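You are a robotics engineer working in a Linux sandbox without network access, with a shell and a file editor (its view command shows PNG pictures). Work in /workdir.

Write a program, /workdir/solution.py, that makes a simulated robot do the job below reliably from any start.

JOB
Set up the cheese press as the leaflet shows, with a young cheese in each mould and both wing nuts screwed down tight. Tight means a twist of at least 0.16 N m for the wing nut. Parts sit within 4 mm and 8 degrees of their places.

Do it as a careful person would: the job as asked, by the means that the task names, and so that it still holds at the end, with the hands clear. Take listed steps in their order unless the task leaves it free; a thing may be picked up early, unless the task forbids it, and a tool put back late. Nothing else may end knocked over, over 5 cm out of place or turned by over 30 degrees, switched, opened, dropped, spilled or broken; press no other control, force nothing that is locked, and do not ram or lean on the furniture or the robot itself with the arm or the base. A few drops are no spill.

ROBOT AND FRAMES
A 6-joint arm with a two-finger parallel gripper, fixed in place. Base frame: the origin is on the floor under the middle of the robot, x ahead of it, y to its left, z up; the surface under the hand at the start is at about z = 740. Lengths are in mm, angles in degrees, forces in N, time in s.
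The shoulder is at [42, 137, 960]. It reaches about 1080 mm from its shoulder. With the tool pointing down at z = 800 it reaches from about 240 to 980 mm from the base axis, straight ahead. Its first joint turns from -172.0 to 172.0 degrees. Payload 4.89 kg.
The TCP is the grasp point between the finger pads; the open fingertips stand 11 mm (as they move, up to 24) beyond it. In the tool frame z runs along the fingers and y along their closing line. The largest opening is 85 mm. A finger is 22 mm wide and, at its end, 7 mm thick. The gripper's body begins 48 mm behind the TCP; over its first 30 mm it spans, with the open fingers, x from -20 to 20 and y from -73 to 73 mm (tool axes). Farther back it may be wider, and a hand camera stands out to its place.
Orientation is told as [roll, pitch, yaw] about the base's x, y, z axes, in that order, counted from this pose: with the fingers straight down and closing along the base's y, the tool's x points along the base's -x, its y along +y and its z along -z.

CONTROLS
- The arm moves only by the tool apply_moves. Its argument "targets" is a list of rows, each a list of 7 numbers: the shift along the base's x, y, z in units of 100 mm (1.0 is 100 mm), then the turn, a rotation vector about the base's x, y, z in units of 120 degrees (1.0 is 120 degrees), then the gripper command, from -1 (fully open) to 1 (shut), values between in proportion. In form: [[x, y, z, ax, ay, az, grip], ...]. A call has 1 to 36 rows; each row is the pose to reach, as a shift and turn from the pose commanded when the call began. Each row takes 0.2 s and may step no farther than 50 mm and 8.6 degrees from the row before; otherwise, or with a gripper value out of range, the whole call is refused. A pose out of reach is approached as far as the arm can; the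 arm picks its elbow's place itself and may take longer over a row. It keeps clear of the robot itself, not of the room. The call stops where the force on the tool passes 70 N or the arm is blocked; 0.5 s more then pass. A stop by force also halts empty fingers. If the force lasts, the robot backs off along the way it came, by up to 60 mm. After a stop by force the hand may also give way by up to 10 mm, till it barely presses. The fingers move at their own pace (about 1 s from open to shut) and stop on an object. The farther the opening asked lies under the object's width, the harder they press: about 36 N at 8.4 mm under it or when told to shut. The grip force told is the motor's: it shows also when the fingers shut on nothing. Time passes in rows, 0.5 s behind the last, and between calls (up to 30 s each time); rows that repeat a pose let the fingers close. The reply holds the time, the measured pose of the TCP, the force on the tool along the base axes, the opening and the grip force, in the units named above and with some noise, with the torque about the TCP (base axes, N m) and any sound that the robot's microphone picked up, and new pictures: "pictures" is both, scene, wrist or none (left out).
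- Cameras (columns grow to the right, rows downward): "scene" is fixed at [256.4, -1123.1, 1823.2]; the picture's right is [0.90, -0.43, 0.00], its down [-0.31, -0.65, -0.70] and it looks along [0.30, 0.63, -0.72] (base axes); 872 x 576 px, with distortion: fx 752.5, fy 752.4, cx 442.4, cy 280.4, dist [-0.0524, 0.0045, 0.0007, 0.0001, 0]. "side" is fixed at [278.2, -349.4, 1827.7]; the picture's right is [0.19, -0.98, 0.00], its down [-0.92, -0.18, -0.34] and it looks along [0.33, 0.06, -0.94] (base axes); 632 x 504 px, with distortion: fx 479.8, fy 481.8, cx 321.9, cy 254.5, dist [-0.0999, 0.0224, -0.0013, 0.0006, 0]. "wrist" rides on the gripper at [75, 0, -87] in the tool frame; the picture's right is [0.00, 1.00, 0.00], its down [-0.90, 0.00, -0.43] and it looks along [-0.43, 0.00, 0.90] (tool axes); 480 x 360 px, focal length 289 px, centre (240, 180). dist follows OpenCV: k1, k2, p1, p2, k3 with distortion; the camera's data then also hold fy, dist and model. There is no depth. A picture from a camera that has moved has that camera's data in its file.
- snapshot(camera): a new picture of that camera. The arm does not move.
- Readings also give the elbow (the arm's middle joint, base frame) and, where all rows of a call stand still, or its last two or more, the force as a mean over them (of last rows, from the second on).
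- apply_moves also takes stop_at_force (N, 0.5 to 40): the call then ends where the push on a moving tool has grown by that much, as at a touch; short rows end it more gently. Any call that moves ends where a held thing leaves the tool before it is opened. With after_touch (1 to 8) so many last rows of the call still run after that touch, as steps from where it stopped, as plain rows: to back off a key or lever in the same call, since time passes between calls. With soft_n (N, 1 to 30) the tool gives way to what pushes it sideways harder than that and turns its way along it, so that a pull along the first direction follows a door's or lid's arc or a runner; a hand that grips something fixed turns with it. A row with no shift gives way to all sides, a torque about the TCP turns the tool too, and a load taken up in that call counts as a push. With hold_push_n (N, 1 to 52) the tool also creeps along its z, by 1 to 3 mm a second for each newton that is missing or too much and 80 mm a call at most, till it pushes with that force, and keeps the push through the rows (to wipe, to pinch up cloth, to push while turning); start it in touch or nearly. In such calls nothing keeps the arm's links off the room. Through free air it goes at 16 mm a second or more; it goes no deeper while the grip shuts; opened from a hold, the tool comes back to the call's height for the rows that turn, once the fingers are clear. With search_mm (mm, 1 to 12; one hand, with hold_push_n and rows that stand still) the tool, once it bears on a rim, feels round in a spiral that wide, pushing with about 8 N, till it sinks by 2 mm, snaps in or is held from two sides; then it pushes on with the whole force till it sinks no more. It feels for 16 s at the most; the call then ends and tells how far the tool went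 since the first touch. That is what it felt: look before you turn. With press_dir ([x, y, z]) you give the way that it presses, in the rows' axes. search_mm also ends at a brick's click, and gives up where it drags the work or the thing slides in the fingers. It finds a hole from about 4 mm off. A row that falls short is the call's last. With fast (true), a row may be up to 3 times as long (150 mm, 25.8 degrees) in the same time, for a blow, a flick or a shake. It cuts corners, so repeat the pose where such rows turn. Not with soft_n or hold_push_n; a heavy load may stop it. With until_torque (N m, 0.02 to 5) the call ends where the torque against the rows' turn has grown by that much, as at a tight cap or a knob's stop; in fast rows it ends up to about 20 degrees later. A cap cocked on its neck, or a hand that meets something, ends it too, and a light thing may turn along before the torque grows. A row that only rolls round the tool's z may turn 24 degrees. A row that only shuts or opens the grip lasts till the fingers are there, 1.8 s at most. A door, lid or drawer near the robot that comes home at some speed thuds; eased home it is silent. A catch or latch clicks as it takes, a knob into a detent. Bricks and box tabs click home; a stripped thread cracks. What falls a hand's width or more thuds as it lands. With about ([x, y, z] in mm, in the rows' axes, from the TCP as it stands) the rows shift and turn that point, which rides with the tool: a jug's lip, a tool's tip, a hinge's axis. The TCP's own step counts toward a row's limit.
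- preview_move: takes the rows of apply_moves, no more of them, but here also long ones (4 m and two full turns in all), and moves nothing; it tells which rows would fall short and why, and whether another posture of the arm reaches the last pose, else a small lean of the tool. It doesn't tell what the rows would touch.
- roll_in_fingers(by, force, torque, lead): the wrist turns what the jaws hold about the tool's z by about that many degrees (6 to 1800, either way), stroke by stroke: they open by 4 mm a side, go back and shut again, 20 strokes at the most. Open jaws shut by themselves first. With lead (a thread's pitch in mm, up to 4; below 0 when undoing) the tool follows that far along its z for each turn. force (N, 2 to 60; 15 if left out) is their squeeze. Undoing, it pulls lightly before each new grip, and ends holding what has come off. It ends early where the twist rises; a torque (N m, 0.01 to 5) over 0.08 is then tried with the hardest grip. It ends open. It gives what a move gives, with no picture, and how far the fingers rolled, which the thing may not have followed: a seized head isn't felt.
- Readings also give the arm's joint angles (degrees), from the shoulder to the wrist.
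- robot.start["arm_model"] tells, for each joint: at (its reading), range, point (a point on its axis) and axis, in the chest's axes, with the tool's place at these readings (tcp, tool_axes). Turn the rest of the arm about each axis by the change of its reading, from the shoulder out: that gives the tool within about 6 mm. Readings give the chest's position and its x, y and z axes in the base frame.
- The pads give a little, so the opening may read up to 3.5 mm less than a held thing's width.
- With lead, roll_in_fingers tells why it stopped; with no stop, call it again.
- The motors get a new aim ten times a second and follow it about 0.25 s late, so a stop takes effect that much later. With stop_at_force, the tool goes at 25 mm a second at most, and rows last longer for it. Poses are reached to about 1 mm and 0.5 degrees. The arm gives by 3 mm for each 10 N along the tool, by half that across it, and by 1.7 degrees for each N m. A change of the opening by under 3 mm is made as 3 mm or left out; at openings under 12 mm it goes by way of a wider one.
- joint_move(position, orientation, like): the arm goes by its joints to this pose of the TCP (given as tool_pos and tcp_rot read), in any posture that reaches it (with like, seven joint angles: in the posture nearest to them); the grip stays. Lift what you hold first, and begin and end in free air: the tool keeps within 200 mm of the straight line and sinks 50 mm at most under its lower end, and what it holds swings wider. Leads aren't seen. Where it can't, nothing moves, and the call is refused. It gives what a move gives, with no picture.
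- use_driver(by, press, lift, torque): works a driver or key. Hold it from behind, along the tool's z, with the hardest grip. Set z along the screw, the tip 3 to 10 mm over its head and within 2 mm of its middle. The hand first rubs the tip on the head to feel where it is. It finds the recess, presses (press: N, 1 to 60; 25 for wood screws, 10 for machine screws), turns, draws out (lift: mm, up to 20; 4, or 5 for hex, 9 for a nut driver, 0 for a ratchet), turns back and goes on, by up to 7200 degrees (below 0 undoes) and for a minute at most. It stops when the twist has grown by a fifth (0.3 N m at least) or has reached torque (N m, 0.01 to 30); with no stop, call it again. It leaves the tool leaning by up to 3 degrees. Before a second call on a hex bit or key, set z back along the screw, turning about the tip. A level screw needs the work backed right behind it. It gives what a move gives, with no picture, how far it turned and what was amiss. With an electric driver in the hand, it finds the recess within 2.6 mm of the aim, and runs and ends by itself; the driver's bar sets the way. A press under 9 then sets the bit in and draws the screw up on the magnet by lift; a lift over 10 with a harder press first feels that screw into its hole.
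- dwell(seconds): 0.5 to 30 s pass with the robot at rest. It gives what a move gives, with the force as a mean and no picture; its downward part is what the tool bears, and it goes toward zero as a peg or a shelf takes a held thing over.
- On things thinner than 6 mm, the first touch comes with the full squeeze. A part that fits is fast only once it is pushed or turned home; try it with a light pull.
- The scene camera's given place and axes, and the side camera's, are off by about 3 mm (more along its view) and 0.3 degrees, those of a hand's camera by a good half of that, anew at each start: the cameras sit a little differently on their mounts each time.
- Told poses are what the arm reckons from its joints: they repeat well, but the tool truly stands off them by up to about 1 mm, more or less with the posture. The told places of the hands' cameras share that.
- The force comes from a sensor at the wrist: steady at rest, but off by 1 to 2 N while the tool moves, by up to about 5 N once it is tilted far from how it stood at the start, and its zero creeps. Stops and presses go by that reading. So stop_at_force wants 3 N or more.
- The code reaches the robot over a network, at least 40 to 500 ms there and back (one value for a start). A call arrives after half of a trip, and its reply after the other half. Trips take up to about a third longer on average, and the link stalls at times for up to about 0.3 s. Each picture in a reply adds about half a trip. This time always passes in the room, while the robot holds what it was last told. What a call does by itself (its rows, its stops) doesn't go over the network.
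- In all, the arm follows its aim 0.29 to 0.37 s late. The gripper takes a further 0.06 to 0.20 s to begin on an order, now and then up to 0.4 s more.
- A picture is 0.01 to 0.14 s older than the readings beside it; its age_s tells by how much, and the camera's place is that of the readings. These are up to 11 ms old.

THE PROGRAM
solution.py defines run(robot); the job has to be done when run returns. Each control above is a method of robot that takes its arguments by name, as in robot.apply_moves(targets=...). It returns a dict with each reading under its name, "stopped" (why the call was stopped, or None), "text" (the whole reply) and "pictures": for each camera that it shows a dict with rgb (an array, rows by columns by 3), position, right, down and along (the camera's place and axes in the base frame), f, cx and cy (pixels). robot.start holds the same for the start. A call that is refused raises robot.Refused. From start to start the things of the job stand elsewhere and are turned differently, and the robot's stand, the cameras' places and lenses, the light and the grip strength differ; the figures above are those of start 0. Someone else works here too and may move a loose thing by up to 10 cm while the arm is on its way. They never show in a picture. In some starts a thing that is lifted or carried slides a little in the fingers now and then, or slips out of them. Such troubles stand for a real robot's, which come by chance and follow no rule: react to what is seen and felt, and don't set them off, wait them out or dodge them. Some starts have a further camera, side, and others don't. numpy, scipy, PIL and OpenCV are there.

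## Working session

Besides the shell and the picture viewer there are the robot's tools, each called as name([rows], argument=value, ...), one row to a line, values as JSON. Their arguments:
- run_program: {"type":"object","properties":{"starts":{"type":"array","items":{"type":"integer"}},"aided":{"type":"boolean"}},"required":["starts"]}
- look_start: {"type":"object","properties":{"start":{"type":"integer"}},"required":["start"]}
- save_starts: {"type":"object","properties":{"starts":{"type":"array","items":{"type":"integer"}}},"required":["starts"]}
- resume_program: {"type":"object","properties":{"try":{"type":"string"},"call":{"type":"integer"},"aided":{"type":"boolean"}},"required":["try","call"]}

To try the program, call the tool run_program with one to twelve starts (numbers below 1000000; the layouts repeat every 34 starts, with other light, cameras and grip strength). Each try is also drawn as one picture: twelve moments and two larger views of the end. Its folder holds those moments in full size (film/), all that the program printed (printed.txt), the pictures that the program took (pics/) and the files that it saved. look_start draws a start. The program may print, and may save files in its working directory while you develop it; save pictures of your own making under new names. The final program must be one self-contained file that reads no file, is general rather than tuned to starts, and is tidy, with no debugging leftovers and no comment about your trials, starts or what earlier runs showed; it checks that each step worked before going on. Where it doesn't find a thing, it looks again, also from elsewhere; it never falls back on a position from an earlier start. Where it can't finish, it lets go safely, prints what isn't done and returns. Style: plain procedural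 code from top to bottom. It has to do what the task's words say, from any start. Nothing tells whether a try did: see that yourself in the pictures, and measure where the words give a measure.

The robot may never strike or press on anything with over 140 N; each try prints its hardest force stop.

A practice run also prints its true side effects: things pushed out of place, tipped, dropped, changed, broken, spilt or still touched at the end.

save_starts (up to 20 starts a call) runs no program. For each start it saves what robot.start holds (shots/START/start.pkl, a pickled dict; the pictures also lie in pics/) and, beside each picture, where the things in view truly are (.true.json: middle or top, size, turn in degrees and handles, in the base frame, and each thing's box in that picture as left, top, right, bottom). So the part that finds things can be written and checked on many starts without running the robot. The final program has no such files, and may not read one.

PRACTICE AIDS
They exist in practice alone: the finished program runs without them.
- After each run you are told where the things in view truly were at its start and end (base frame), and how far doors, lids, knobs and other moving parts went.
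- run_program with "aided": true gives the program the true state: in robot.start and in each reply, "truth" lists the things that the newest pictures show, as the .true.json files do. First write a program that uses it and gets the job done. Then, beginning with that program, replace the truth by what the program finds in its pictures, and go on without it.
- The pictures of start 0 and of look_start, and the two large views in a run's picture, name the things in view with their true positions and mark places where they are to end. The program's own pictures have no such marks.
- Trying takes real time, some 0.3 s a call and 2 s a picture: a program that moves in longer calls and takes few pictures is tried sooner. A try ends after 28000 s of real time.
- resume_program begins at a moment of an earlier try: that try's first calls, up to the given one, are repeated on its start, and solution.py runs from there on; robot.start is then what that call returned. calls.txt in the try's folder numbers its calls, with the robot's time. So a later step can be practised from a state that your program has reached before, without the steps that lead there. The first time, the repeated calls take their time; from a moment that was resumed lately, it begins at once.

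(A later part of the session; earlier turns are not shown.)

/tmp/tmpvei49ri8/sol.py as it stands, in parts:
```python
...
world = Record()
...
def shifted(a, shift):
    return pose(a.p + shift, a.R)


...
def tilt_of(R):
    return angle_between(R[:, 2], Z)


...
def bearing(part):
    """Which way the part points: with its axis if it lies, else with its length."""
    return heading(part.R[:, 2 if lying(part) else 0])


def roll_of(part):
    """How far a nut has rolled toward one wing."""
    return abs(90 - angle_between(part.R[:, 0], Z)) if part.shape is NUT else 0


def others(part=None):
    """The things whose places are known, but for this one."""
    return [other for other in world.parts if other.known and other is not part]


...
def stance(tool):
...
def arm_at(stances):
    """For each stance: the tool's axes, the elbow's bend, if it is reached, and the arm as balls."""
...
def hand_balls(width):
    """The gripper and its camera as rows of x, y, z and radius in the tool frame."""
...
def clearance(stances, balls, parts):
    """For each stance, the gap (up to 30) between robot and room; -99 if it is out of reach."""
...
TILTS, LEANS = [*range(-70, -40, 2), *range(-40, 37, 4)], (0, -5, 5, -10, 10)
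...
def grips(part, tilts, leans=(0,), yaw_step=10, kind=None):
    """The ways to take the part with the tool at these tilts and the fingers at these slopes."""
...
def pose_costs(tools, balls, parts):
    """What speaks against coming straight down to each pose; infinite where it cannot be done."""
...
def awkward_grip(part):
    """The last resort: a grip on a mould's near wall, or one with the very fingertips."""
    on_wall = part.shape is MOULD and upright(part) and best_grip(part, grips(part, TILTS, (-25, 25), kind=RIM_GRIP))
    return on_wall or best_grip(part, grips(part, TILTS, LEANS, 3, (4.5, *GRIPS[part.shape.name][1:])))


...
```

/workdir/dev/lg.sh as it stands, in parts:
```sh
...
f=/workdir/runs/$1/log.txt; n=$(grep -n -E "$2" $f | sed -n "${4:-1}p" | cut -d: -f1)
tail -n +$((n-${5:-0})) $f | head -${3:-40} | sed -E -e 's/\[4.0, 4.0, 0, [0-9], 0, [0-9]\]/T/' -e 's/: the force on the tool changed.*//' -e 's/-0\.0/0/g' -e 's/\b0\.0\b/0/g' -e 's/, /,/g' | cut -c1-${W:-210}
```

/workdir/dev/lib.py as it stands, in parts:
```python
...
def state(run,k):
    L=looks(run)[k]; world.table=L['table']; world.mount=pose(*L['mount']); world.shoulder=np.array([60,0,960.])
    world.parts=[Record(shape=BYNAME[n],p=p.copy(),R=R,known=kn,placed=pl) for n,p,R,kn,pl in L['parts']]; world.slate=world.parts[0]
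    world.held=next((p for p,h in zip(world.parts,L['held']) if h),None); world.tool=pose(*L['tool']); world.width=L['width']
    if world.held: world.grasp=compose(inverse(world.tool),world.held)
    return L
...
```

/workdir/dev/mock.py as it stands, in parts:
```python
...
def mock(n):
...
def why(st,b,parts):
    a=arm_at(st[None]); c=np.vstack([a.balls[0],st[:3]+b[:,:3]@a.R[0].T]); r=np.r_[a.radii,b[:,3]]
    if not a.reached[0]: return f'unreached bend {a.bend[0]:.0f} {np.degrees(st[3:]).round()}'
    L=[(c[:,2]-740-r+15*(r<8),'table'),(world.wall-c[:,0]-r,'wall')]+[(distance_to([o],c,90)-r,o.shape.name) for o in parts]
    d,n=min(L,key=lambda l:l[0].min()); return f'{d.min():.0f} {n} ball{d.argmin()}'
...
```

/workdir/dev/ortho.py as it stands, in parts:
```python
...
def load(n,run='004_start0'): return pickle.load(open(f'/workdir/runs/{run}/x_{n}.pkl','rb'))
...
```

View /workdir/runs/024_start139/film.png

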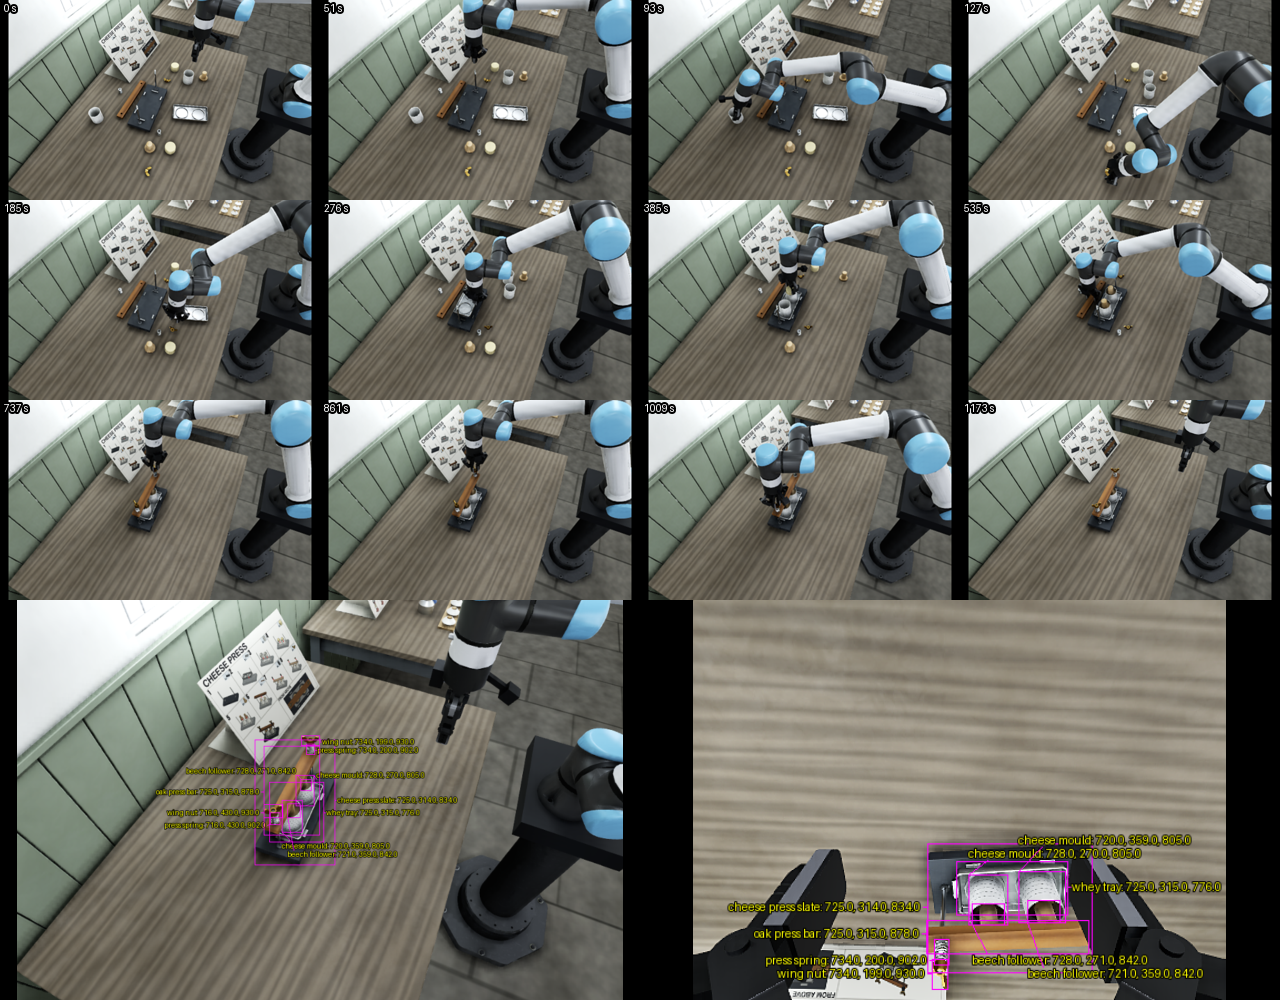

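```bash
cd /workdir && sed -n '164,207p' runs/024_start52/log.txt | grep -v -E 'fit wing nut v1 \[4.0' | cut -c1-200; echo ......; sed -n '918,1008p' runs/024_start52/log.txt | grep -v -E 'fit wing nut v4' | sed -E -e 's/: the force on the tool changed.*//' -e 's/-0\.0/0/g' -e 's/, /,/g' | cut -c1-210
```

```text
drag_clear wing nut  cpu 19
    84 t177.5 n2 [511.1, 226.5, 867.7] [0.0, -16.2, 0.4] F [-0.1, 0.9, 0.0] T -0.03 w 0.0 26.7 
    85 t183.2 n25 [952.9, 354.5, 851.4] [0.1, -24.8, -19.9] F [0.5, 0.4, 1.2] T -0.01 w 0.0 26.3 
    86 LOOK 29
    87 t185.1 n3 [952.9, 354.4, 831.3] [0.1, -24.8, -19.9] F [0.4, 0.5, 0.9] T -0.04 w 0.0 26.8 
    88 t189.4 n19 stop_=3 [952.9, 354.4, 785.6] [0.1, -24.8, -19.9] F [0.3, 0.7, 1.6] T -0.03 w 0.0 22.9 stopped in row 18: the force on the tool changed by as much as was asked; the commanded pose no
  lower short 4.4
    89 t192.3 n11 hold_=4 [932.1, 349.8, 776.5] [0.1, -24.8, -19.9] F [0.9, 0.6, 0.7] T -0.05 w 0.0 26.7 
    90 t194.0 n5 [932.1, 349.7, 841.1] [0.1, -24.8, -19.9] F [0.2, 0.6, 0.4] T -0.06 w 0.0 27.0 
    91 LOOK 30
!! drag_clear the wing nut is not where it was
recover cpu 20
    92 t195.6 n2 [932.2, 349.7, 841.0] [0.1, -24.8, -19.9] F [0.2, 0.3, 0.5] T -0.04 w 0.0 26.0 
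    93 t197.3 n5 [932.0, 349.6, 906.2] [0.1, -24.8, -19.9] F [0.5, 0.3, 0.8] T -0.03 w 0.0 26.6 
    94 t199.5 n7 [843.3, 453.7, 937.8] [-0.2, -30.5, -38.3] F [0.7, -0.1, 1.0] T -0.03 w 0.0 26.5 
    95 t201.8 n2 [843.5, 453.4, 938.6] [-0.2, -30.5, -38.3] F [0.6, -0.6, 0.9] T 0.0 w 85.2 0.1 
    96 LOOK 31
    97 t205.1 n12 [868.8, 319.8, 972.6] [0.1, -15.3, 21.2] F [-0.5, 0.7, 0.4] T -0.01 w 85.2 0.1 
    98 LOOK 32
    99 t208.2 n11 [941.2, 204.7, 938.0] [-0.1, -30.2, 81.7] F [-1.5, 0.9, 0.1] T -0.13 w 85.2 0.0 
    100 LOOK 33
  fit wing nut v3 [4.0, 4.0, 0, 4, 0, 8] s=0.07 moved [0.1, 0.1, -0.0] [1.8, 0.4, -3.3] at [928.0, 351.8, 750.0] err [-30.8, -5.1, 2.0] tilt 90.1/124 dyaw -3.6
  detect wing nut [([962.0, 356.1, 754.2], 105, 123)]
drag_clear wing nut  cpu 23
......
put_in wing nut slate  cpu 50
take wing nut tilt0 c0 cpu 50
    437 t838.4 n14 [558.2,96.9,835.0] [-0.3,-0.1,-134.9] F [0.0,0.2,0.5] T 0.04 w 56.4 0.0 
    438 LOOK 140
  fit wing nut v1 [4.0,4.0,0,0,0,8] s=0.86 moved [0.6,0.5,0.0] [0.0,0,-0.2] at [559.3,98.0,740.3] err [0.3,0,0.7] tilt 0.0/0 dyaw -0.3
  fit wing nut v1 [4.0,4.0,0,0,0,8] s=0.85 moved [0.6,0.5,0.0] [0.0,0,-0.2] at [559.3,98.0,740.3] err [0.3,0,0.7] tilt 0.0/0 dyaw -0.3
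    439 t840.0 n3 [558.9,98.0,815.6] [-0.3,-0.1,-134.9] F [-0.2,0.1,0.5] T 0.01 w 56.4 0.1 
    440 t843.4 n13 stop_=5 [559.5,98.0,770.7] [-0.3,-0.1,-134.9] F [-0.2,0.0,0.8] T 0.03 w 56.4 0.1 
  lower short 0
    441 LOOK 141
  fit wing nut v1 [1.5,1.5,0,0,0,8] s=0.75 moved [0.0,-0.2,0.0] [0,0.0,0.1] at [559.3,97.8,740.3] err [0.3,-0.2,0.7] tilt 0.0/0 dyaw -0.2
    442 t845.7 n2 [559.5,98.0,770.9] [-0.3,-0.1,-134.9] F [0.0,-0.1,0.7] T 0.03 w 44.0 32.6 
    443 LOOK 142
  fit wing nut v1 [1,0.5,0.1,0.3,0.3,1] s=0.71 moved [0,0.1,0.0] [0,0.0,0.2] at [559.1,98.0,740.3] err [0.2,0,-0.3] tilt 0.3/0 dyaw 0
    444 t847.2 n3 [559.1,97.9,800.6] [-0.3,-0.1,-134.9] F [0.0,0.0,-0.2] T 01 w 44.0 31.9 
insert wing nut slate   cpu 50
    445 t853.7 n28 [673.2,345.4,949.0] [-0.1,-0.3,32.1] F [0.0,0.0,0.2] T 0.02 w 44.0 32.7 
    446 t857.4 n15 [740.7,491.7,983.3] [0.1,-0.3,125.7] F [-0.3,-0.4,-0.4] T 0.02 w 43.6 31.5 
    447 LOOK 143
  fit wing nut v1 [0.1,0.1,0.1,0.1,0.3,0.2] s=0.49 moved [0,0.0,0.0] [0.0,0.0,0] at [740.5,492.1,952.7] err [0.6,0.0,-0.9] tilt 0.3/4 dyaw 0.6
  fit wing nut v1 [3,0.2,3,0.1,5,0.5] s=0.69 moved [-0.3,0.4,0.4] [-0.6,-0.4,-0.2] at [740.3,492.3,953.2] err [0.2,0.4,-0.5] tilt 0.5/4 dyaw 0.4
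  check_grasp support 0.69/0.71 grasp [-0.6,-0.1,30.1] err [0.2,0.4,-0.5] tilt 0.5/4 dyaw 0.4
  check_base slate support 0.92
    448 t859.0 n3 [741.3,490.7,970.4] [0.0,-0.8,126.3] F [0.2,-0.2,0.3] T 0.02 w 43.6 31.7 
    449 t862.0 n10 stop_=4 [741.4,491.3,958.5] [0.0,-0.8,126.3] F [-0.2,0.1,1.1] T 0.02 w 43.6 31.5 stopped in row 10
  lower short 1.6
    450 t865.2 n12 hold_=3 [741.4,491.0,958.5] [-0.3,-0.8,-114.0] F [-1.6,-0.5,3.1] T 0.01 w 43.6 31.2 
    451 t866.3 n2 [741.3,491.0,958.5] [-0.3,-0.8,-114.0] F [-0.3,0.1,2.8] T 0.0 w 43.6 31.7 
    452 t867.6 n3 [741.1,491.1,960.4] [-0.2,-0.8,-113.8] F [-0.2,0.0,-0.2] T 0.01 w 43.6 31.4 
    453 t868.5 n1 [741.4,491.1,958.9] [-0.3,-0.8,-113.8] F [-0.4,-0.1,0.6] T 0.02 w 43.6 31.5 
  start_thread False
    454 t869.9 n3 [741.2,491.1,978.0] [-0.3,-0.8,-113.8] F [-0.1,-0.3,-0.4] T 0.0 w 43.6 31.5 
insert wing nut slate   cpu 50
    455 t875.0 n22 [740.8,491.9,981.5] [0.6,0.2,54.1] F [0.0,0.2,0.2] T 0.01 w 43.6 31.6 
    456 t877.9 n11 [741.5,491.9,983.1] [0.2,-0.6,125.9] F [-0.3,-0.2,-0.2] T 0.0 w 43.6 31.7 
    457 LOOK 144
  fit wing nut v1 [0.1,0.1,0.1,0.1,0.3,0.2] s=0.53 moved [0.0,0,0] [0,0.0,0] at [740.9,492.6,953.0] err [0,0.6,0.3] tilt 0.3/7 dyaw -0.5
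  fit wing nut v1 [3,0.2,3,0.1,5,0.5] s=0.57 moved [-0.2,0.3,-1.0] [2.3,1.7,-0.2] at [740.4,493.3,952.0] err [-0.3,0.9,-0.7] tilt 2.7/7 dyaw -0.7
  check_grasp support 0.53/0.71 grasp [-0.6,-0.1,30.2] err [0,0.6,0.3] tilt 0.3/7 dyaw -0.5
  check_base slate support 0.93
    458 t879.5 n3 [741.5,491.9,969.9] [0.2,-0.6,125.8] F [-0.3,-0.2,0.5] T 0.04 w 43.6 31.7 
    459 t882.2 n10 stop_=4 [741.5,491.7,958.7] [0.0,-0.6,125.9] F [-1.2,-0.7,4.1] T 0.06 w 43.6 31.2 
  lower short 1.7
    460 t885.4 n12 hold_=3 [740.9,491.9,957.0] [0.1,-0.8,-113.7] F [-0.2,0.0,0.0] T 0.02 w 43.2 31.1 
    461 t886.5 n2 [741.0,492.0,957.3] [0.1,-0.8,-113.6] F [-0.2,-0.2,0.0] T 0.02 w 43.2 31.0 
    462 t887.8 n3 [741.0,491.7,960.0] [0.2,-0.8,-113.6] F [0.1,-0.1,0.2] T 0.01 w 43.2 31.3 
    463 t888.7 n1 [740.8,491.8,956.5] [0.1,-0.9,-113.6] F [-0.3,0.0,0.0] T 0.02 w 43.2 31.1 
  start_thread False
    464 t890.1 n3 [741.1,491.9,977.1] [0.1,-0.8,-113.6] F [-0.2,0.1,-0.2] T 02 w 43.2 31.3 
insert wing nut slate   cpu 50
    465 t895.2 n22 [741.4,491.3,981.6] [0.8,0.2,53.9] F [-0.6,0.0,0.0] T 01 w 43.2 31.0 
    466 t898.1 n11 [741.8,491.4,983.1] [0.1,-0.7,125.6] F [-0.3,0.1,0.1] T 0.0 w 43.2 30.8 
    467 LOOK 145
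  fit wing nut v1 [0.1,0.1,0.1,0.1,0.3,0.2] s=0.23 moved [0,0.0,0.0] [0,0,0.0] at [741.2,492.2,953.0] err [0.3,1.2,-2.7] tilt 0.1/9 dyaw 0.2
  fit wing nut v1 [3,0.2,3,0.1,5,0.5] s=0.49 moved [-0.9,1.2,1.2] [0.7,0.5,-0.1] at [740.2,493.5,954.1] err [-0.7,2.4,-1.5] tilt 0.8/9 dyaw 0.1
  check_grasp support 0.49/0.71 grasp [-2.3,0.0,29.0] err [-0.7,2.4,-1.5] tilt 0.8/9 dyaw 0.1
  check_base slate support 0.90
    468 t899.8 n3 [742.0,490.4,969.5] [-0.1,0.2,126.0] F [-0.4,0.0,0.4] T 0.04 w 43.2 31.5 
    469 t902.5 n10 stop_=4 [742.1,490.3,956.0] [-0.1,0.2,126.0] F [-0.1,-0.2,0.6] T 0.03 w 43.2 31.4 
  lower short 0.2
    470 t905.6 n12 hold_=3 [741.5,489.7,955.6] [0.0,0.0,-114.4] F [-1.2,-1.6,3.8] T 0.02 w 43.2 30.9 
    471 t906.8 n2 [741.7,489.9,955.6] [-0.1,0.0,-114.4] F [-1.9,-0.6,3.4] T 0.03 w 43.2 31.3 
    472 t908.1 n3 [742.6,490.2,956.8] [0.0,0.1,-114.1] F [-0.4,-0.4,0.0] T 0.03 w 43.2 31.6 
    473 t909.0 n1 [742.5,490.1,955.7] [0.0,0.1,-114.1] F [-0.6,-0.4,2.6] T 0.02 w 43.2 30.8 
  start_thread True
    474 t910.5 n2 [742.5,490.2,954.6] [0.0,0.1,-114.1] F [-0.2,0.0,0.5] T 0.02 w 56.0 0.0 
    475 t912.2 n5 [742.2,490.1,1019.6] [0.0,0.1,-114.1] F [0.0,0.0,-0.3] T 01 w 56.0 0.1 heard: thud
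check_seated wing nut slate  cpu 51
    476 LOOK 146
  fit wing nut v1 [1.5,1.5,1.5,1,1,2] s=0.42 moved [0.1,2.3,-0.6] [0.0,0,-0.7] at [740.9,494.5,926.2] err [4.9,234.5,0.5] tilt 0.1/0 dyaw 13.8
    477 t916.0 n14 [723.6,505.3,1035.0] [-0.2,-14.9,-33.6] F [0.0,-0.2,1.2] T 0.01 w 56.0 0.1 
    478 t917.7 n2 [723.7,505.3,1035.0] [-0.2,-14.9,-33.6] F [0.0,-0.1,1.0] T 0.01 w 84.8 0.0 
    479 LOOK 147
    480 t921.0 n12 [723.4,479.4,1034.8] [0.1,-14.7,35.9] F [-0.5,0.5,0.6] T 0.0 w 84.8 0.1 
    481 LOOK 148
    482 t924.3 n12 [746.9,471.2,1035.6] [-0.3,-14.9,106.1] F [-0.8,-0.1,0.5] T 0.0 w 84.8 0.0 
    483 LOOK 149
!! check_seated the wing nut does not sit in its place
!! put_in the wing nut does not sit in its place
```

```bash
cd /workdir && for f in runs/02[0-4]_*/log.txt; do grep -B4 -E 'start_thread' $f | awk -v f=$f '/hold_/{a=$0} /n2 /{split($0,x,/[][]/); split(x[2],p,","); z0=p[3]; split(x[6],q,","); f0=q[3]} /n3 /{split($0,x,/[][]/); split(x[2],p,","); z1=p[3]; split(x[6],q,","); f1=q[3]} /start_thread/{printf "%s dz %.1f F %.1f>%.1f %s\n", substr(f,6,13), z1-z0, f0, f1, $2}'; done | awk '{printf "%s | ", $0; if (NR%3==0) print ""}' | cut -c1-200 | tail -45
```

```text
022_start47/l dz 0.0 F 2.5>-3.1 True | 022_start47/l dz 0.0 F 3.8>-1.5 True | 022_start56/l dz 1.6 F 2.8>0.7 False | 
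022_start56/l dz 1.9 F 1.9>0.5 False | 022_start56/l dz 0.7 F 2.0>-0.1 True | 022_start56/l dz 0.0 F 1.1>-2.6 True | 
022_start64/l dz 0.0 F 1.0>-2.8 True | 022_start64/l dz 0.0 F 1.4>-4.7 True | 022_start77/l dz 0.1 F 1.6>-2.7 True | 
022_start77/l dz 0.1 F 2.4>-3.1 True | 022_start80/l dz 0.1 F 2.5>-5.9 True | 022_start80/l dz 0.1 F 1.7>-2.4 True | 
022_start84/l dz 0.0 F 0.8>-5.2 True | 022_start84/l dz 0.0 F 3.2>-2.3 True | 022_start89/l dz 0.0 F 2.7>-5.5 True | 
022_start89/l dz 0.0 F 3.4>-2.3 True | 022_start93/l dz 0.0 F 3.2>-2.8 True | 022_start93/l dz 0.0 F 1.3>-2.4 True | 
022_start97/l dz 0.0 F 3.7>-4.2 True | 022_start97/l dz 0.0 F 2.6>-3.0 True | 023_start103/ dz 0.0 F 0.2>-5.2 True | 
023_start103/ dz 0.0 F 2.9>-0.7 True | 023_start117/ dz 0.1 F 3.3>-2.7 True | 023_start117/ dz 0.0 F 2.5>-2.5 True | 
023_start121/ dz 0.0 F 0.8>-3.3 True | 023_start121/ dz 0.3 F 1.6>-1.7 True | 023_start128/ dz 0.0 F 2.1>-2.0 True | 
023_start128/ dz 0.0 F 3.3>-2.3 True | 023_start130/ dz 0.0 F 3.9>-2.1 True | 023_start130/ dz 0.0 F 3.3>-2.3 True | 
023_start134/ dz 0.0 F 2.5>-1.5 True | 023_start134/ dz 0.0 F 2.2>-1.7 True | 023_start74/l dz 0.0 F 2.2>-3.7 True | 
023_start74/l dz 0.0 F 1.9>-3.4 True | 023_start77/l dz 0.0 F 3.0>-5.7 True | 023_start77/l dz 0.0 F 2.5>-1.3 True | 
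023_start95/l dz 0.1 F 3.0>-0.9 True | 023_start95/l dz 0.0 F 2.5>-2.8 True | 024_start125/ dz 0.0 F 2.9>-5.9 True | 
024_start125/ dz 0.0 F 3.0>-2.4 True | 024_start138/ dz 0.0 F 2.6>-5.4 True | 024_start138/ dz 0.0 F 2.9>-2.2 True | 
024_start139/ dz 0.0 F 2.7>-1.2 True | 024_start139/ dz 0.0 F 1.4>-2.6 True | 024_start140/ dz 0.7 F 3.9>-0.8 True | 
024_start140/ dz 0.0 F 2.9>-4.8 True | 024_start141/ dz 0.3 F 3.1>-0.5 True | 024_start141/ dz 0.7 F 2.7>-0.5 True | 
024_start143/ dz 0.0 F 3.7>-2.7 True | 024_start143/ dz 0.0 F 3.0>-3.5 True | 024_start146/ dz 0.0 F 3.4>-3.1 True | 
024_start146/ dz 0.0 F 1.1>-3.0 True | 024_start150/ dz 0.0 F 1.4>-4.2 True | 024_start150/ dz 0.0 F 2.6>-3.2 True | 
024_start156/ dz 0.0 F -0.6>-6.0 True | 024_start156/ dz 0.0 F 3.8>-1.9 True | 024_start160/ dz 0.0 F 2.8>-4.9 True | 
024_start160/ dz 0.0 F 2.3>-3.3 True | 024_start52/l dz 0.0 F 3.1>-4.8 True | 024_start52/l dz 1.9 F 2.8>-0.2 False | 
024_start52/l dz 2.7 F 0.0>0.2 False | 024_start52/l dz 1.2 F 3.4>0.0 True | 024_start52/l dz 0.0 F 2.0>-1.6 True | 
024_start93/l dz 0.0 F 1.6>-2.2 True | 024_start93/l dz 0.0 F 2.2>-5.5 True | 
```

```bash
cd /workdir/dev && cat > t25.py <<'E'
from lib import *
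run='024_start52'
L=state(run,28)
import re
print([l for l in open(f'/workdir/runs/{run}/log.txt') if 'gauge_rods' in l][0])
for p in world.parts: print(p.shape.name,p.p,p.known, round(bearing(p)), round(tilt_of(p.R)), round(roll_of(p)))
for t in L['truth']:
    if 'nut' in t['name']: print(t)
E
python3 t25.py; grep -n -m3 -E "detect wing" ../runs/024_start52/log.txt; sed -n 1,60p mock.py
```

```text
  gauge_rods mount [73.47, 0.17, -87.49] [-19.71, -19.86, 88.37] table 740.3 wall 1112

slate [738.84 376.11 740.3 ] True 89 0 0
leaflet [988.49  82.11 740.3 ] True -1 0 0
tray [559.21 412.36 740.3 ] True 102 0 0
bar [840.01 365.07 740.3 ] True 91 0 0
mould [745.9   20.44 740.3 ] True 0 0 0
follower [639.09 126.01 740.3 ] True -30 0 0
cheese [756.51 151.46 740.3 ] True 0 0 0
spring [582.61 193.7  740.3 ] True 0 0 0
wing nut [488.78 150.28 740.3 ] True 169 0 0
mould [513.84 226.11 740.3 ] True -30 0 0
follower [615.6   22.07 740.3 ] True 0 0 0
cheese [537.62 577.5  740.3 ] True 0 0 0
spring [607.55 624.75 740.3 ] True 0 0 0
wing nut [953.42 354.51 750.  ] True 13 90 0
{'name': 'wing nut', 'centre': [964.0, 357.0, 749.0], 'size': [44.0, 19.0, 23.0], 'yaw': 104.0, 'tilt': 90, 'foot_top_z': [740.0, 759.0]}
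{'name': 'wing nut', 'centre': [489.0, 151.0, 751.0], 'size': [44.0, 19.0, 23.0], 'yaw': 170.0, 'tilt': 0, 'foot_top_z': [740.0, 763.0]}
27:  detect wing nut [([470.3, 130.3, 749.7], 170, 90), ([951.4, 354.9, 749.7], 104, 90)]
206:  detect wing nut [([962.0, 356.1, 754.2], 105, 123)]
274:  detect wing nut [([961.6, 355.7, 754.2], 106, 123)]
from lib import *
class Rob:
    class Refused(Exception): pass
    def __init__(s,n):
        s.start=pickle.load(open(f'/workdir/shots/{n}/start.pkl','rb')); s.p=np.array(s.start['tool_pos'],float); s.R=Rotation.from_euler('xyz',s.start['tcp_rot'],degrees=True).as_matrix()@TOOL_DOWN; s.t=0; s.w=85; s.pics=0; s.calls=0
    def rd(s,stop=None):
        w=max(s.w,world.grip.width if s.w<world.grip.width<80 else 0)
        return dict(tool_pos=s.p,tcp_rot=Rotation.from_matrix(s.R@TOOL_DOWN).as_euler('xyz',degrees=True),opening=w,finger_force=5,stopped=stop,contact_force=[0,0,0],torque=[0,0,0])
    def dwell(s,seconds): s.t+=seconds; return s.rd()
    def apply_moves(s,targets,**k):
        T=np.array(targets); assert len(T)<=36; q,Q=s.p,s.R
        for r in T:
            p=s.p+r[:3]*100; R=turn(r[3:6]*120,1)@s.R; a=rotvec(R@Q.T)
            assert length(p-q)<=50,length(p-q)
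            assert length(a)<=8.6 or (length(a)<=24 and abs(unit(a)@R[:,2])>.99),length(a)
            assert arm_at(stance(pose(p,R))[None]).reached[0],(p,np.degrees(stance(pose(p,R))[3:]))
            q,Q=p,R
        s.p,s.R=q,Q; s.w=(1-T[-1,6])*42.5; s.t+=.2*len(T)+.7; s.calls+=1
        return s.rd()
def mock(n):
    r=Rob(n); T=truth(n); log=[]
    def fe():
        P=tparts(T)
        if not any(p.shape is LEAFLET for p in P):
            P.append(make_part(LEAFLET,[max(887,P[0].p[0]+270),P[0].p[1]-370],turn(Z,-8)))
            while distance_to([P[-1]],np.vstack(solid_corners(P[:-1])),50).min()<15: P[-1].p[0]+=10
        for w in world.parts:
            k=[i for i,p in enumerate(P) if p.shape is w.shape][0]; set_pose(w,P.pop(k)); w.known=True
        sol.survey(0)
        world.wall=np.vstack(solid_corners(others()))[:,0].max()+25
        world.area=ConvexHull([p.p[:2] for p in others() if p.shape is not LEAFLET]).equations
    def look(): r.pics+=1; return None
    def cs(part,base,off):
        part.p=seat_point(part,base,off)[0]; part.placed=True
    def ins(action,*a):
        t=time.time()
        try: action(*a)
        except RuntimeError as e:
            if action is sol.feel_height and 'felt' in str(e): return
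            log.append(f'!!{action.__name__} {a[0].shape.name if a else ""}: {e}'); world.held=None
        if time.time()-t>8: log.append(f'[{time.time()-t:.0f}s]')
    def dc(part,touch):
        log.append(f'DRAG {part.shape.name} {touch.shift.round()} c{touch.cost:.0f}'); sol.aim_at(part,touch); part.p=part.p+touch.shift
    def tk(part,grip):
        if grip and (grip.tilt or grip.cost or clearance(stance(grip.tool)[None],hand_balls(grip.opening),others(part))[0]<5): log.append(f'{part.shape.name[-4:]}:{grip.tilt}L{np.degrees(np.arcsin(abs(grip.tool.R[2,1]))):.0f}>{tilt_of(grip.release):.0f}/w{grip.width:.0f}/c{grip.cost:.0f}/g{clearance(stance(grip.tool)[None],hand_balls(grip.opening),others(part))[0]:.0f}')
        TK(part,grip)
    world.survey=[]; sol.check_grasp=lambda v:None; sol.drag_clear=dc; sol.see_grasp=lambda *a:setattr(world,'grasp',compose(inverse(world.tool),world.held)) or 1; sol.find_everything=fe; sol.look=look; sol.fit=lambda *a,**k:1; sol.support=lambda *a,**k:1; sol.check_seated=cs; sol.insist=ins; sol.take=tk
    sol.start_thread=lambda: sol.spin(-240,20); sol.screw_down=lambda n:None; sol.print=lambda *a:None
    t=time.time(); sol.run(r); print(n,f'sim {r.t:.0f}s calls {r.calls} pics {r.pics} cpu {time.time()-t:.0f}',' '.join(log),flush=True)
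def why(st,b,parts):
    a=arm_at(st[None]); c=np.vstack([a.balls[0],st[:3]+b[:,:3]@a.R[0].T]); r=np.r_[a.radii,b[:,3]]
    if not a.reached[0]: return f'unreached bend {a.bend[0]:.0f} {np.degrees(st[3:]).round()}'
    L=[(c[:,2]-740-r+15*(r<8),'table'),(world.wall-c[:,0]-r,'wall')]+[(distance_to([o],c,90)-r,o.shape.name) for o in parts]
    d,n=min(L,key=lambda l:l[0].min()); return f'{d.min():.0f} {n} ball{d.argmin()}'
PP=sol.plan_path
def pp(start,goal,balls,parts):
    c=PP(start,goal,balls,parts)
    if c is None and os.environ.get('V'):
        a,b=stance(start),stance(goal); print('  from',a[:3].round(),np.degrees(a[3:]).round(),why(a,balls,parts),'to',b[:3].round(),np.degrees(b[3:]).round(),why(b,balls,parts))
        for h in 740+np.array([150,210,270,340,440]):
```

save_starts(starts=[52])

```text
shots/52: start.pkl, pics/000_scene.true.json, pics/000_wrist.true.json, pics/000_side.true.json
```

```bash
cd /workdir/dev && cat > t25.py <<'E'
from lib import *
import mock
run='024_start52'
for k in (28,):
  L=state(run,k)
  st=pickle.load(open('/workdir/shots/52/start.pkl','rb'))
  world.shoulder=np.add(st["chest position"], st["arm_model"]["point"][0]); print(world.shoulder)
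  world.wall=1112; world.aim=world.tool; world.mishaps=0; world.chance=np.random.default_rng(0)
  nut=world.parts[-1]
  G=list(grips(nut,TILTS,LEANS,2))
  c=np.array([g.cost+pose_costs([g.tool],hand_balls(g.opening),others(nut))[0] for g in G])
  print(np.sort(c)[:5])
  R=[]
  for g in G:
    gaps=[clearance(stance(shifted(g.tool,h*Z))[None],hand_balls(g.opening),others(nut))[0] for h in (0,32,65)]
    R.append((min(gaps),g,gaps))
  R.sort(key=lambda r:-r[0])
  for m,g,gaps in R[:8]:
    print(g.tilt,round(g.cost),g.width,np.round(gaps,1),[mock.why(stance(shifted(g.tool,h*Z)),hand_balls(g.opening),others(nut)) for h in (0,65)],arm_at(stance(shifted(g.tool,65*Z))[None]).bend)
  print(awkward_grip(nut))
E
tail -5 mock.py; python3 t25.py
```

```text
    return c
import os
sol.plan_path=pp
TK=sol.take
for n in map(int,sys.argv[1:]): mock(n)
[ 60.2   0.  959.9]
[inf inf inf inf inf]
16 21 44 [-0.5 -0.5  2.2] ['-0 leaflet ball98', '2 leaflet ball97'] [13.08]
20 23 44 [-2.1 -1.7  1.1] ['-2 leaflet ball98', '1 leaflet ball97'] [25.87]
24 25 44 [-3.7 -0.1  3.5] ['-4 leaflet ball98', '3 leaflet ball97'] [33.79]
28 26 44 [-5.3 -1.4  3.5] ['-5 leaflet ball98', '4 leaflet ball96'] [39.79]
16 6 44 [-8.2 -8.2 -3.7] ['-8 leaflet ball98', '-4 leaflet ball97'] [16.94]
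20 8 44 [-9.7 -6.5 -4. ] ['-10 leaflet ball98', '-4 leaflet ball97'] [28.02]
32 28 44 [-9.9 -2.5  2.8] ['-10 slate ball21', '3 leaflet ball96'] [44.61]
24 10 44 [-11.1  -5.9  -1. ] ['-11 leaflet ball98', '-1 leaflet ball97'] [35.44]
None
```

```bash
cd /workdir && cat > dev/t26.py <<'E'
import glob,re
for f in sorted(glob.glob('/workdir/runs/0[12]*/log.txt')):
    L=open(f).read().split('\n')
    for i,l in enumerate(L):
        if l.startswith('!!') and 'left the fingers' in l and not L[i-1].startswith('!!'):
            calls=[x for x in L[max(0,i-14):i] if re.match(r'\s+\d+ t',x)][-2:]
            P=[re.search(r'n(\d+).*?\[(.*?)\]',c).groups() for c in calls]
            det=[x for x in L[i:i+60] if 'detect' in x and '[(' in x][:1]
            print(f[14:27],l[3:].replace(' has left the fingers','').replace('the ',''),'|',' -> '.join(f'n{n} '+str([round(float(v)) for v in p.split(',')]) for n,p in P),'|',det[0].split('[(')[1][:40] if det else None, '|', re.findall(r'row \d+|heard: \w+',calls[-1]))
E
python3 dev/t26.py | cut -c1-220
```

```text
013_start2/lo take cheese | n2 [804, 557, 786] -> n3 [804, 558, 816] | [812.1, 545.5, 740.5], 0, 0)] | []
013_start3/lo take cheese | n2 [523, 490, 785] -> n3 [523, 490, 815] | [514.0, 491.4, 739.8], 0, 0)] | ['row 3']
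014_start7/lo take wing nut | n2 [747, -42, 770] -> n3 [747, -42, 799] | [727.5, -29.7, 749.0], 55, 90)] | ['row 3']
014_start7/lo take wing nut | n2 [727, -36, 770] -> n3 [727, -36, 798] | [729.0, -13.1, 749.0], -6, 90)] | ['row 3']
019_start45/l take cheese | n2 [640, 683, 785] -> n3 [640, 683, 816] | [640.6, 683.0, 740.0], 0, 0)] | ['row 3']
019_start47/l take mould | n2 [580, 322, 804] -> n3 [580, 322, 834] | [575.7, 318.3, 809.2], 0, 180)] | ['row 3']
019_start52/l take bar | n2 [840, 366, 767] -> n3 [840, 366, 797] | [828.8, 364.0, 740.2], 87, 0)] | ['row 3']
019_start56/l put_down bar | n3 [939, 300, 796] -> n27 [912, 291, 939] | [929.1, 300.3, 739.6], 92, 0)] | ['row 5']
019_start56/l insert mould | n3 [608, 77, 834] -> n22 [608, 77, 939] | [608.5, 65.4, 809.6], 0, 180)] | ['row 4']
019_start65/l insert spring | n3 [590, 168, 808] -> n18 [590, 168, 940] | [612.8, 162.6, 749.7], 83, 90)] | ['row 6']
022_start47/l take wing nut | n2 [876, 137, 765] -> n3 [876, 138, 795] | [878.7, 139.7, 753.3], 10, 123)] | ['row 3']
022_start47/l insert cheese | n3 [622, 75, 815] -> n20 [774, 390, 919] | [587.6, 313.4, 739.4], 0, 0)] | ['row 17']
022_start52/l take mould | n2 [734, 660, 804] -> n3 [733, 660, 834] | [734.1, 661.2, 740.3], 0, 0)] | ['row 3']
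022_start56/l insert spring | n3 [631, 395, 808] -> n15 [633, 394, 951] | [541.0, 351.8, 749.5], 114, 90)] | ['heard: thud', 'row 8']
022_start64/l take follower | n2 [948, 359, 799] -> n3 [948, 359, 828] | [943.3, 356.0, 739.4], 0, 0)] | ['row 3']
022_start64/l take bar | n2 [888, 250, 766] -> n3 [888, 250, 796] | [888.1, 250.1, 739.4], 90, 0)] | ['row 3']
022_start74/l take mould | n2 [596, 69, 804] -> n3 [596, 69, 833] | [1001.2, -0.5, 738.9], -4, 0)] | ['row 3']
022_start95/l insert cheese | n3 [743, -143, 814] -> n26 [743, -143, 971] | [758.7, -153.0, 739.0], 0, 0)] | ['row 6']
023_start121/ insert cheese | n3 [453, 118, 815] -> n21 [673, 408, 919] | [441.0, 439.2, 739.4], 0, 0)] | ['row 16']
023_start121/ take spring | n2 [575, 733, 778] -> n3 [575, 733, 808] | [575.4, 733.8, 739.4], 0, 0)] | ['row 3']
023_start125/ take spring | n2 [624, 135, 932] -> n3 [623, 135, 962] | [566.5, 144.6, 749.8], 1, 90)] | ['row 3']
023_start130/ insert mould | n3 [605, 40, 833] -> n24 [605, 40, 1030] | [681.2, 42.5, 739.0], 0, 0)] | ['heard: thud', 'row 7']
023_start130/ insert spring | n3 [542, 365, 808] -> n14 [545, 366, 979] | [544.4, 355.9, 749.0], 121, 90)] | ['heard: thud', 'row 8']
023_start52/l put_down follower | n3 [908, 597, 825] -> n36 [624, 130, 961] | [620.8, 173.4, 768.3], -156, 105)] | ['heard: thud', 'row 32']
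023_start93/l insert mould | n3 [895, 38, 834] -> n23 [829, 162, 1040] | [895.1, 48.4, 739.8], 0, 0)] | ['heard: thud', 'row 13']
023_start95/l take follower | n2 [843, 564, 797] -> n3 [842, 564, 827] | [845.3, 570.5, 739.1], 0, 0)] | ['row 3']
024_start140/ insert cheese | n3 [642, 561, 815] -> n24 [655, 382, 1010] | [645.4, 497.5, 739.9], 0, 0)] | ['heard: thud', 'row 14']
024_start141/ take mould | n2 [763, 482, 805] -> n3 [764, 483, 834] | [764.8, 483.3, 739.8], 0, 0)] | ['row 3']
024_start141/ insert cheese | n3 [629, 21, 815] -> n24 [630, 21, 1009] | [654.9, 30.4, 739.8], 0, 0)] | ['heard: thud', 'row 8']
024_start143/ take spring | n2 [605, 589, 778] -> n3 [605, 590, 808] | [605.0, 589.2, 739.7], 0, 0)] | ['row 3']
024_start93/l put_down mould | n3 [889, 504, 834] -> n28 [612, 204, 829] | [626.3, 192.9, 739.8], 0, 0)] | ['row 28']
```

```bash
cd /workdir; for r in 138 150 143 140; do echo "== $r"; n=$(grep -n -E '^!!' runs/024_start$r/log.txt | head -1 | cut -d: -f1); sed -n "$((n-7)),$((n))p" runs/024_start$r/log.txt | sed -E -e 's/\[4.0, 4.0, 0, [0-9], 0, [0-9]\]/T/' -e 's/, /,/g' | cut -c1-170; sed -n "$((n)),$((n+30))p" runs/024_start$r/log.txt | grep -m1 'detect.*\[(' ; done
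```

```text
== 138
  fit follower v1 T s=0.67 moved [-0.0,-0.6,0.0] [0.0,0.0,0.0] at [483.2,377.3,739.5] err [0.2,0.3,-0.5] tilt 0.0/0
  fit follower v1 T s=0.67 moved [-0.0,-0.7,0.0] [0.0,0.0,0.0] at [483.2,377.3,739.5] err [0.2,0.3,-0.5] tilt 0.0/0
    180 t352.6 n3 [483.7,377.1,844.8] [0.1,-0.2,71.5] F [0.4,-0.7,0.0] T 0.04 w 44.4 0.1 
    181 t356.0 n13 stop_=5 [483.7,377.8,799.5] [0.1,-0.2,71.5] F [0.2,-1.1,0.8] T 0.02 w 44.4 0.0 
  lower short 0.1
    182 LOOK 61
  fit follower v1 [1.5,1.5,0,0,0,0] s=0.00 moved [0.0,0.0,0.0] [0.0,0.0,0.0] at [483.2,377.3,739.5] err [57.2,-6.7,-0.5] tilt 0.0/0
!! take the follower has shifted
  detect follower [([425.6, 385.2, 739.5], 0, 0)]
== 150
  fit follower v1 T s=0.84 moved [-0.3,0.4,0.0] [0.0,0.0,0.0] at [608.3,-338.7,740.3] err [0.3,0.3,0.3] tilt 0.0/0
  fit follower v1 T s=0.84 moved [-0.3,0.4,0.0] [0.0,0.0,0.0] at [608.3,-338.7,740.3] err [0.3,0.3,0.3] tilt 0.0/0
    186 t343.7 n3 [608.5,-339.2,845.2] [0.0,-0.1,-81.9] F [-1.4,0.5,-0.5] T -0.01 w 44.9 0.0 
    187 t347.0 n13 stop_=5 [608.5,-338.9,800.6] [0.0,-0.1,-81.9] F [-1.6,0.0,-0.2] T 0.01 w 44.9 0.0 
  lower short 0.4
    188 LOOK 66
  fit follower v1 [1.5,1.5,0,0,0,0] s=0.00 moved [0.0,0.0,0.0] [0.0,0.0,0.0] at [608.3,-338.7,740.3] err [-92.7,-23.7,0.3] tilt 0.0/0
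!! take the follower has shifted
  detect follower [([702.1, -315.0, 740.3], 0, 0)]
== 143
put_in mould tray  cpu 15
take mould tilt0 c0 cpu 15
    83 t179.8 n2 [684.9,218.6,865.9] [0.0,-0.2,19.1] F [-0.7,0.4,0.2] T 0.0 w 75.2 0.1 
    84 t184.8 n20 [640.3,437.9,868.3] [-0.2,0.4,37.1] F [-1.3,0.2,0.3] T 0.02 w 75.2 0.0 
    85 LOOK 30
  fit mould v1 T s=0.04 moved [-2.6,2.0,0.0] [0.0,0.0,0.0] at [637.4,439.5,739.7] err [-98.6,3.5,-0.3] tilt 0.0/0
  fit mould v1 T s=0.05 moved [0.5,0.3,0.0] [0.0,0.0,0.0] at [640.4,437.9,739.7] err [-95.6,1.9,-0.3] tilt 0.0/0
!! take the mould is not where it was
  detect mould [([736.2, 435.8, 739.7], 0, 0)]
== 140
  fit wing nut v1 T s=0.68 moved [0.5,-0.1,0.0] [0.0,-0.1,-0.2] at [572.5,130.0,749.6] err [-0.0,-0.3,0.6] tilt 90.0/90 dyaw -0.8
  fit wing nut v1 T s=0.70 moved [0.7,-0.2,0.0] [-0.9,6.7,-2.9] at [573.3,130.0,749.6] err [0.2,-0.3,0.7] tilt 89.8/90 dyaw -3.4
  fit wing nut v1 T s=0.69 moved [0.7,-0.2,0.0] [-0.8,6.4,-2.9] at [573.3,130.0,749.6] err [0.2,-0.3,0.7] tilt 89.8/90 dyaw -3.3
  fit wing nut v1 T s=0.65 moved [0.4,-0.1,0.0] [0.9,-7.0,4.2] at [571.6,129.9,749.6] err [-0.1,-0.3,0.7] tilt 89.7/90 dyaw 3.5
  fit wing nut v1 T s=0.65 moved [0.4,-0.1,0.0] [0.8,-6.3,4.4] at [571.5,129.8,749.6] err [-0.2,-0.3,0.7] tilt 89.8/90 dyaw 3.8
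  fit wing nut v1 T s=0.54 moved [-0.5,4.8,0.0] [-0.0,0.0,-2.8] at [572.3,133.1,753.8] err [-1.0,4.6,-1.4] tilt 123.0/90 dyaw -3.4
  fit wing nut v1 T s=0.53 moved [0.2,2.0,0.0] [-0.0,-0.0,0.5] at [572.3,130.3,753.8] err [-0.3,1.8,-1.4] tilt 123.0/90 dyaw -0.1
!! take the wing nut has rolled over
```

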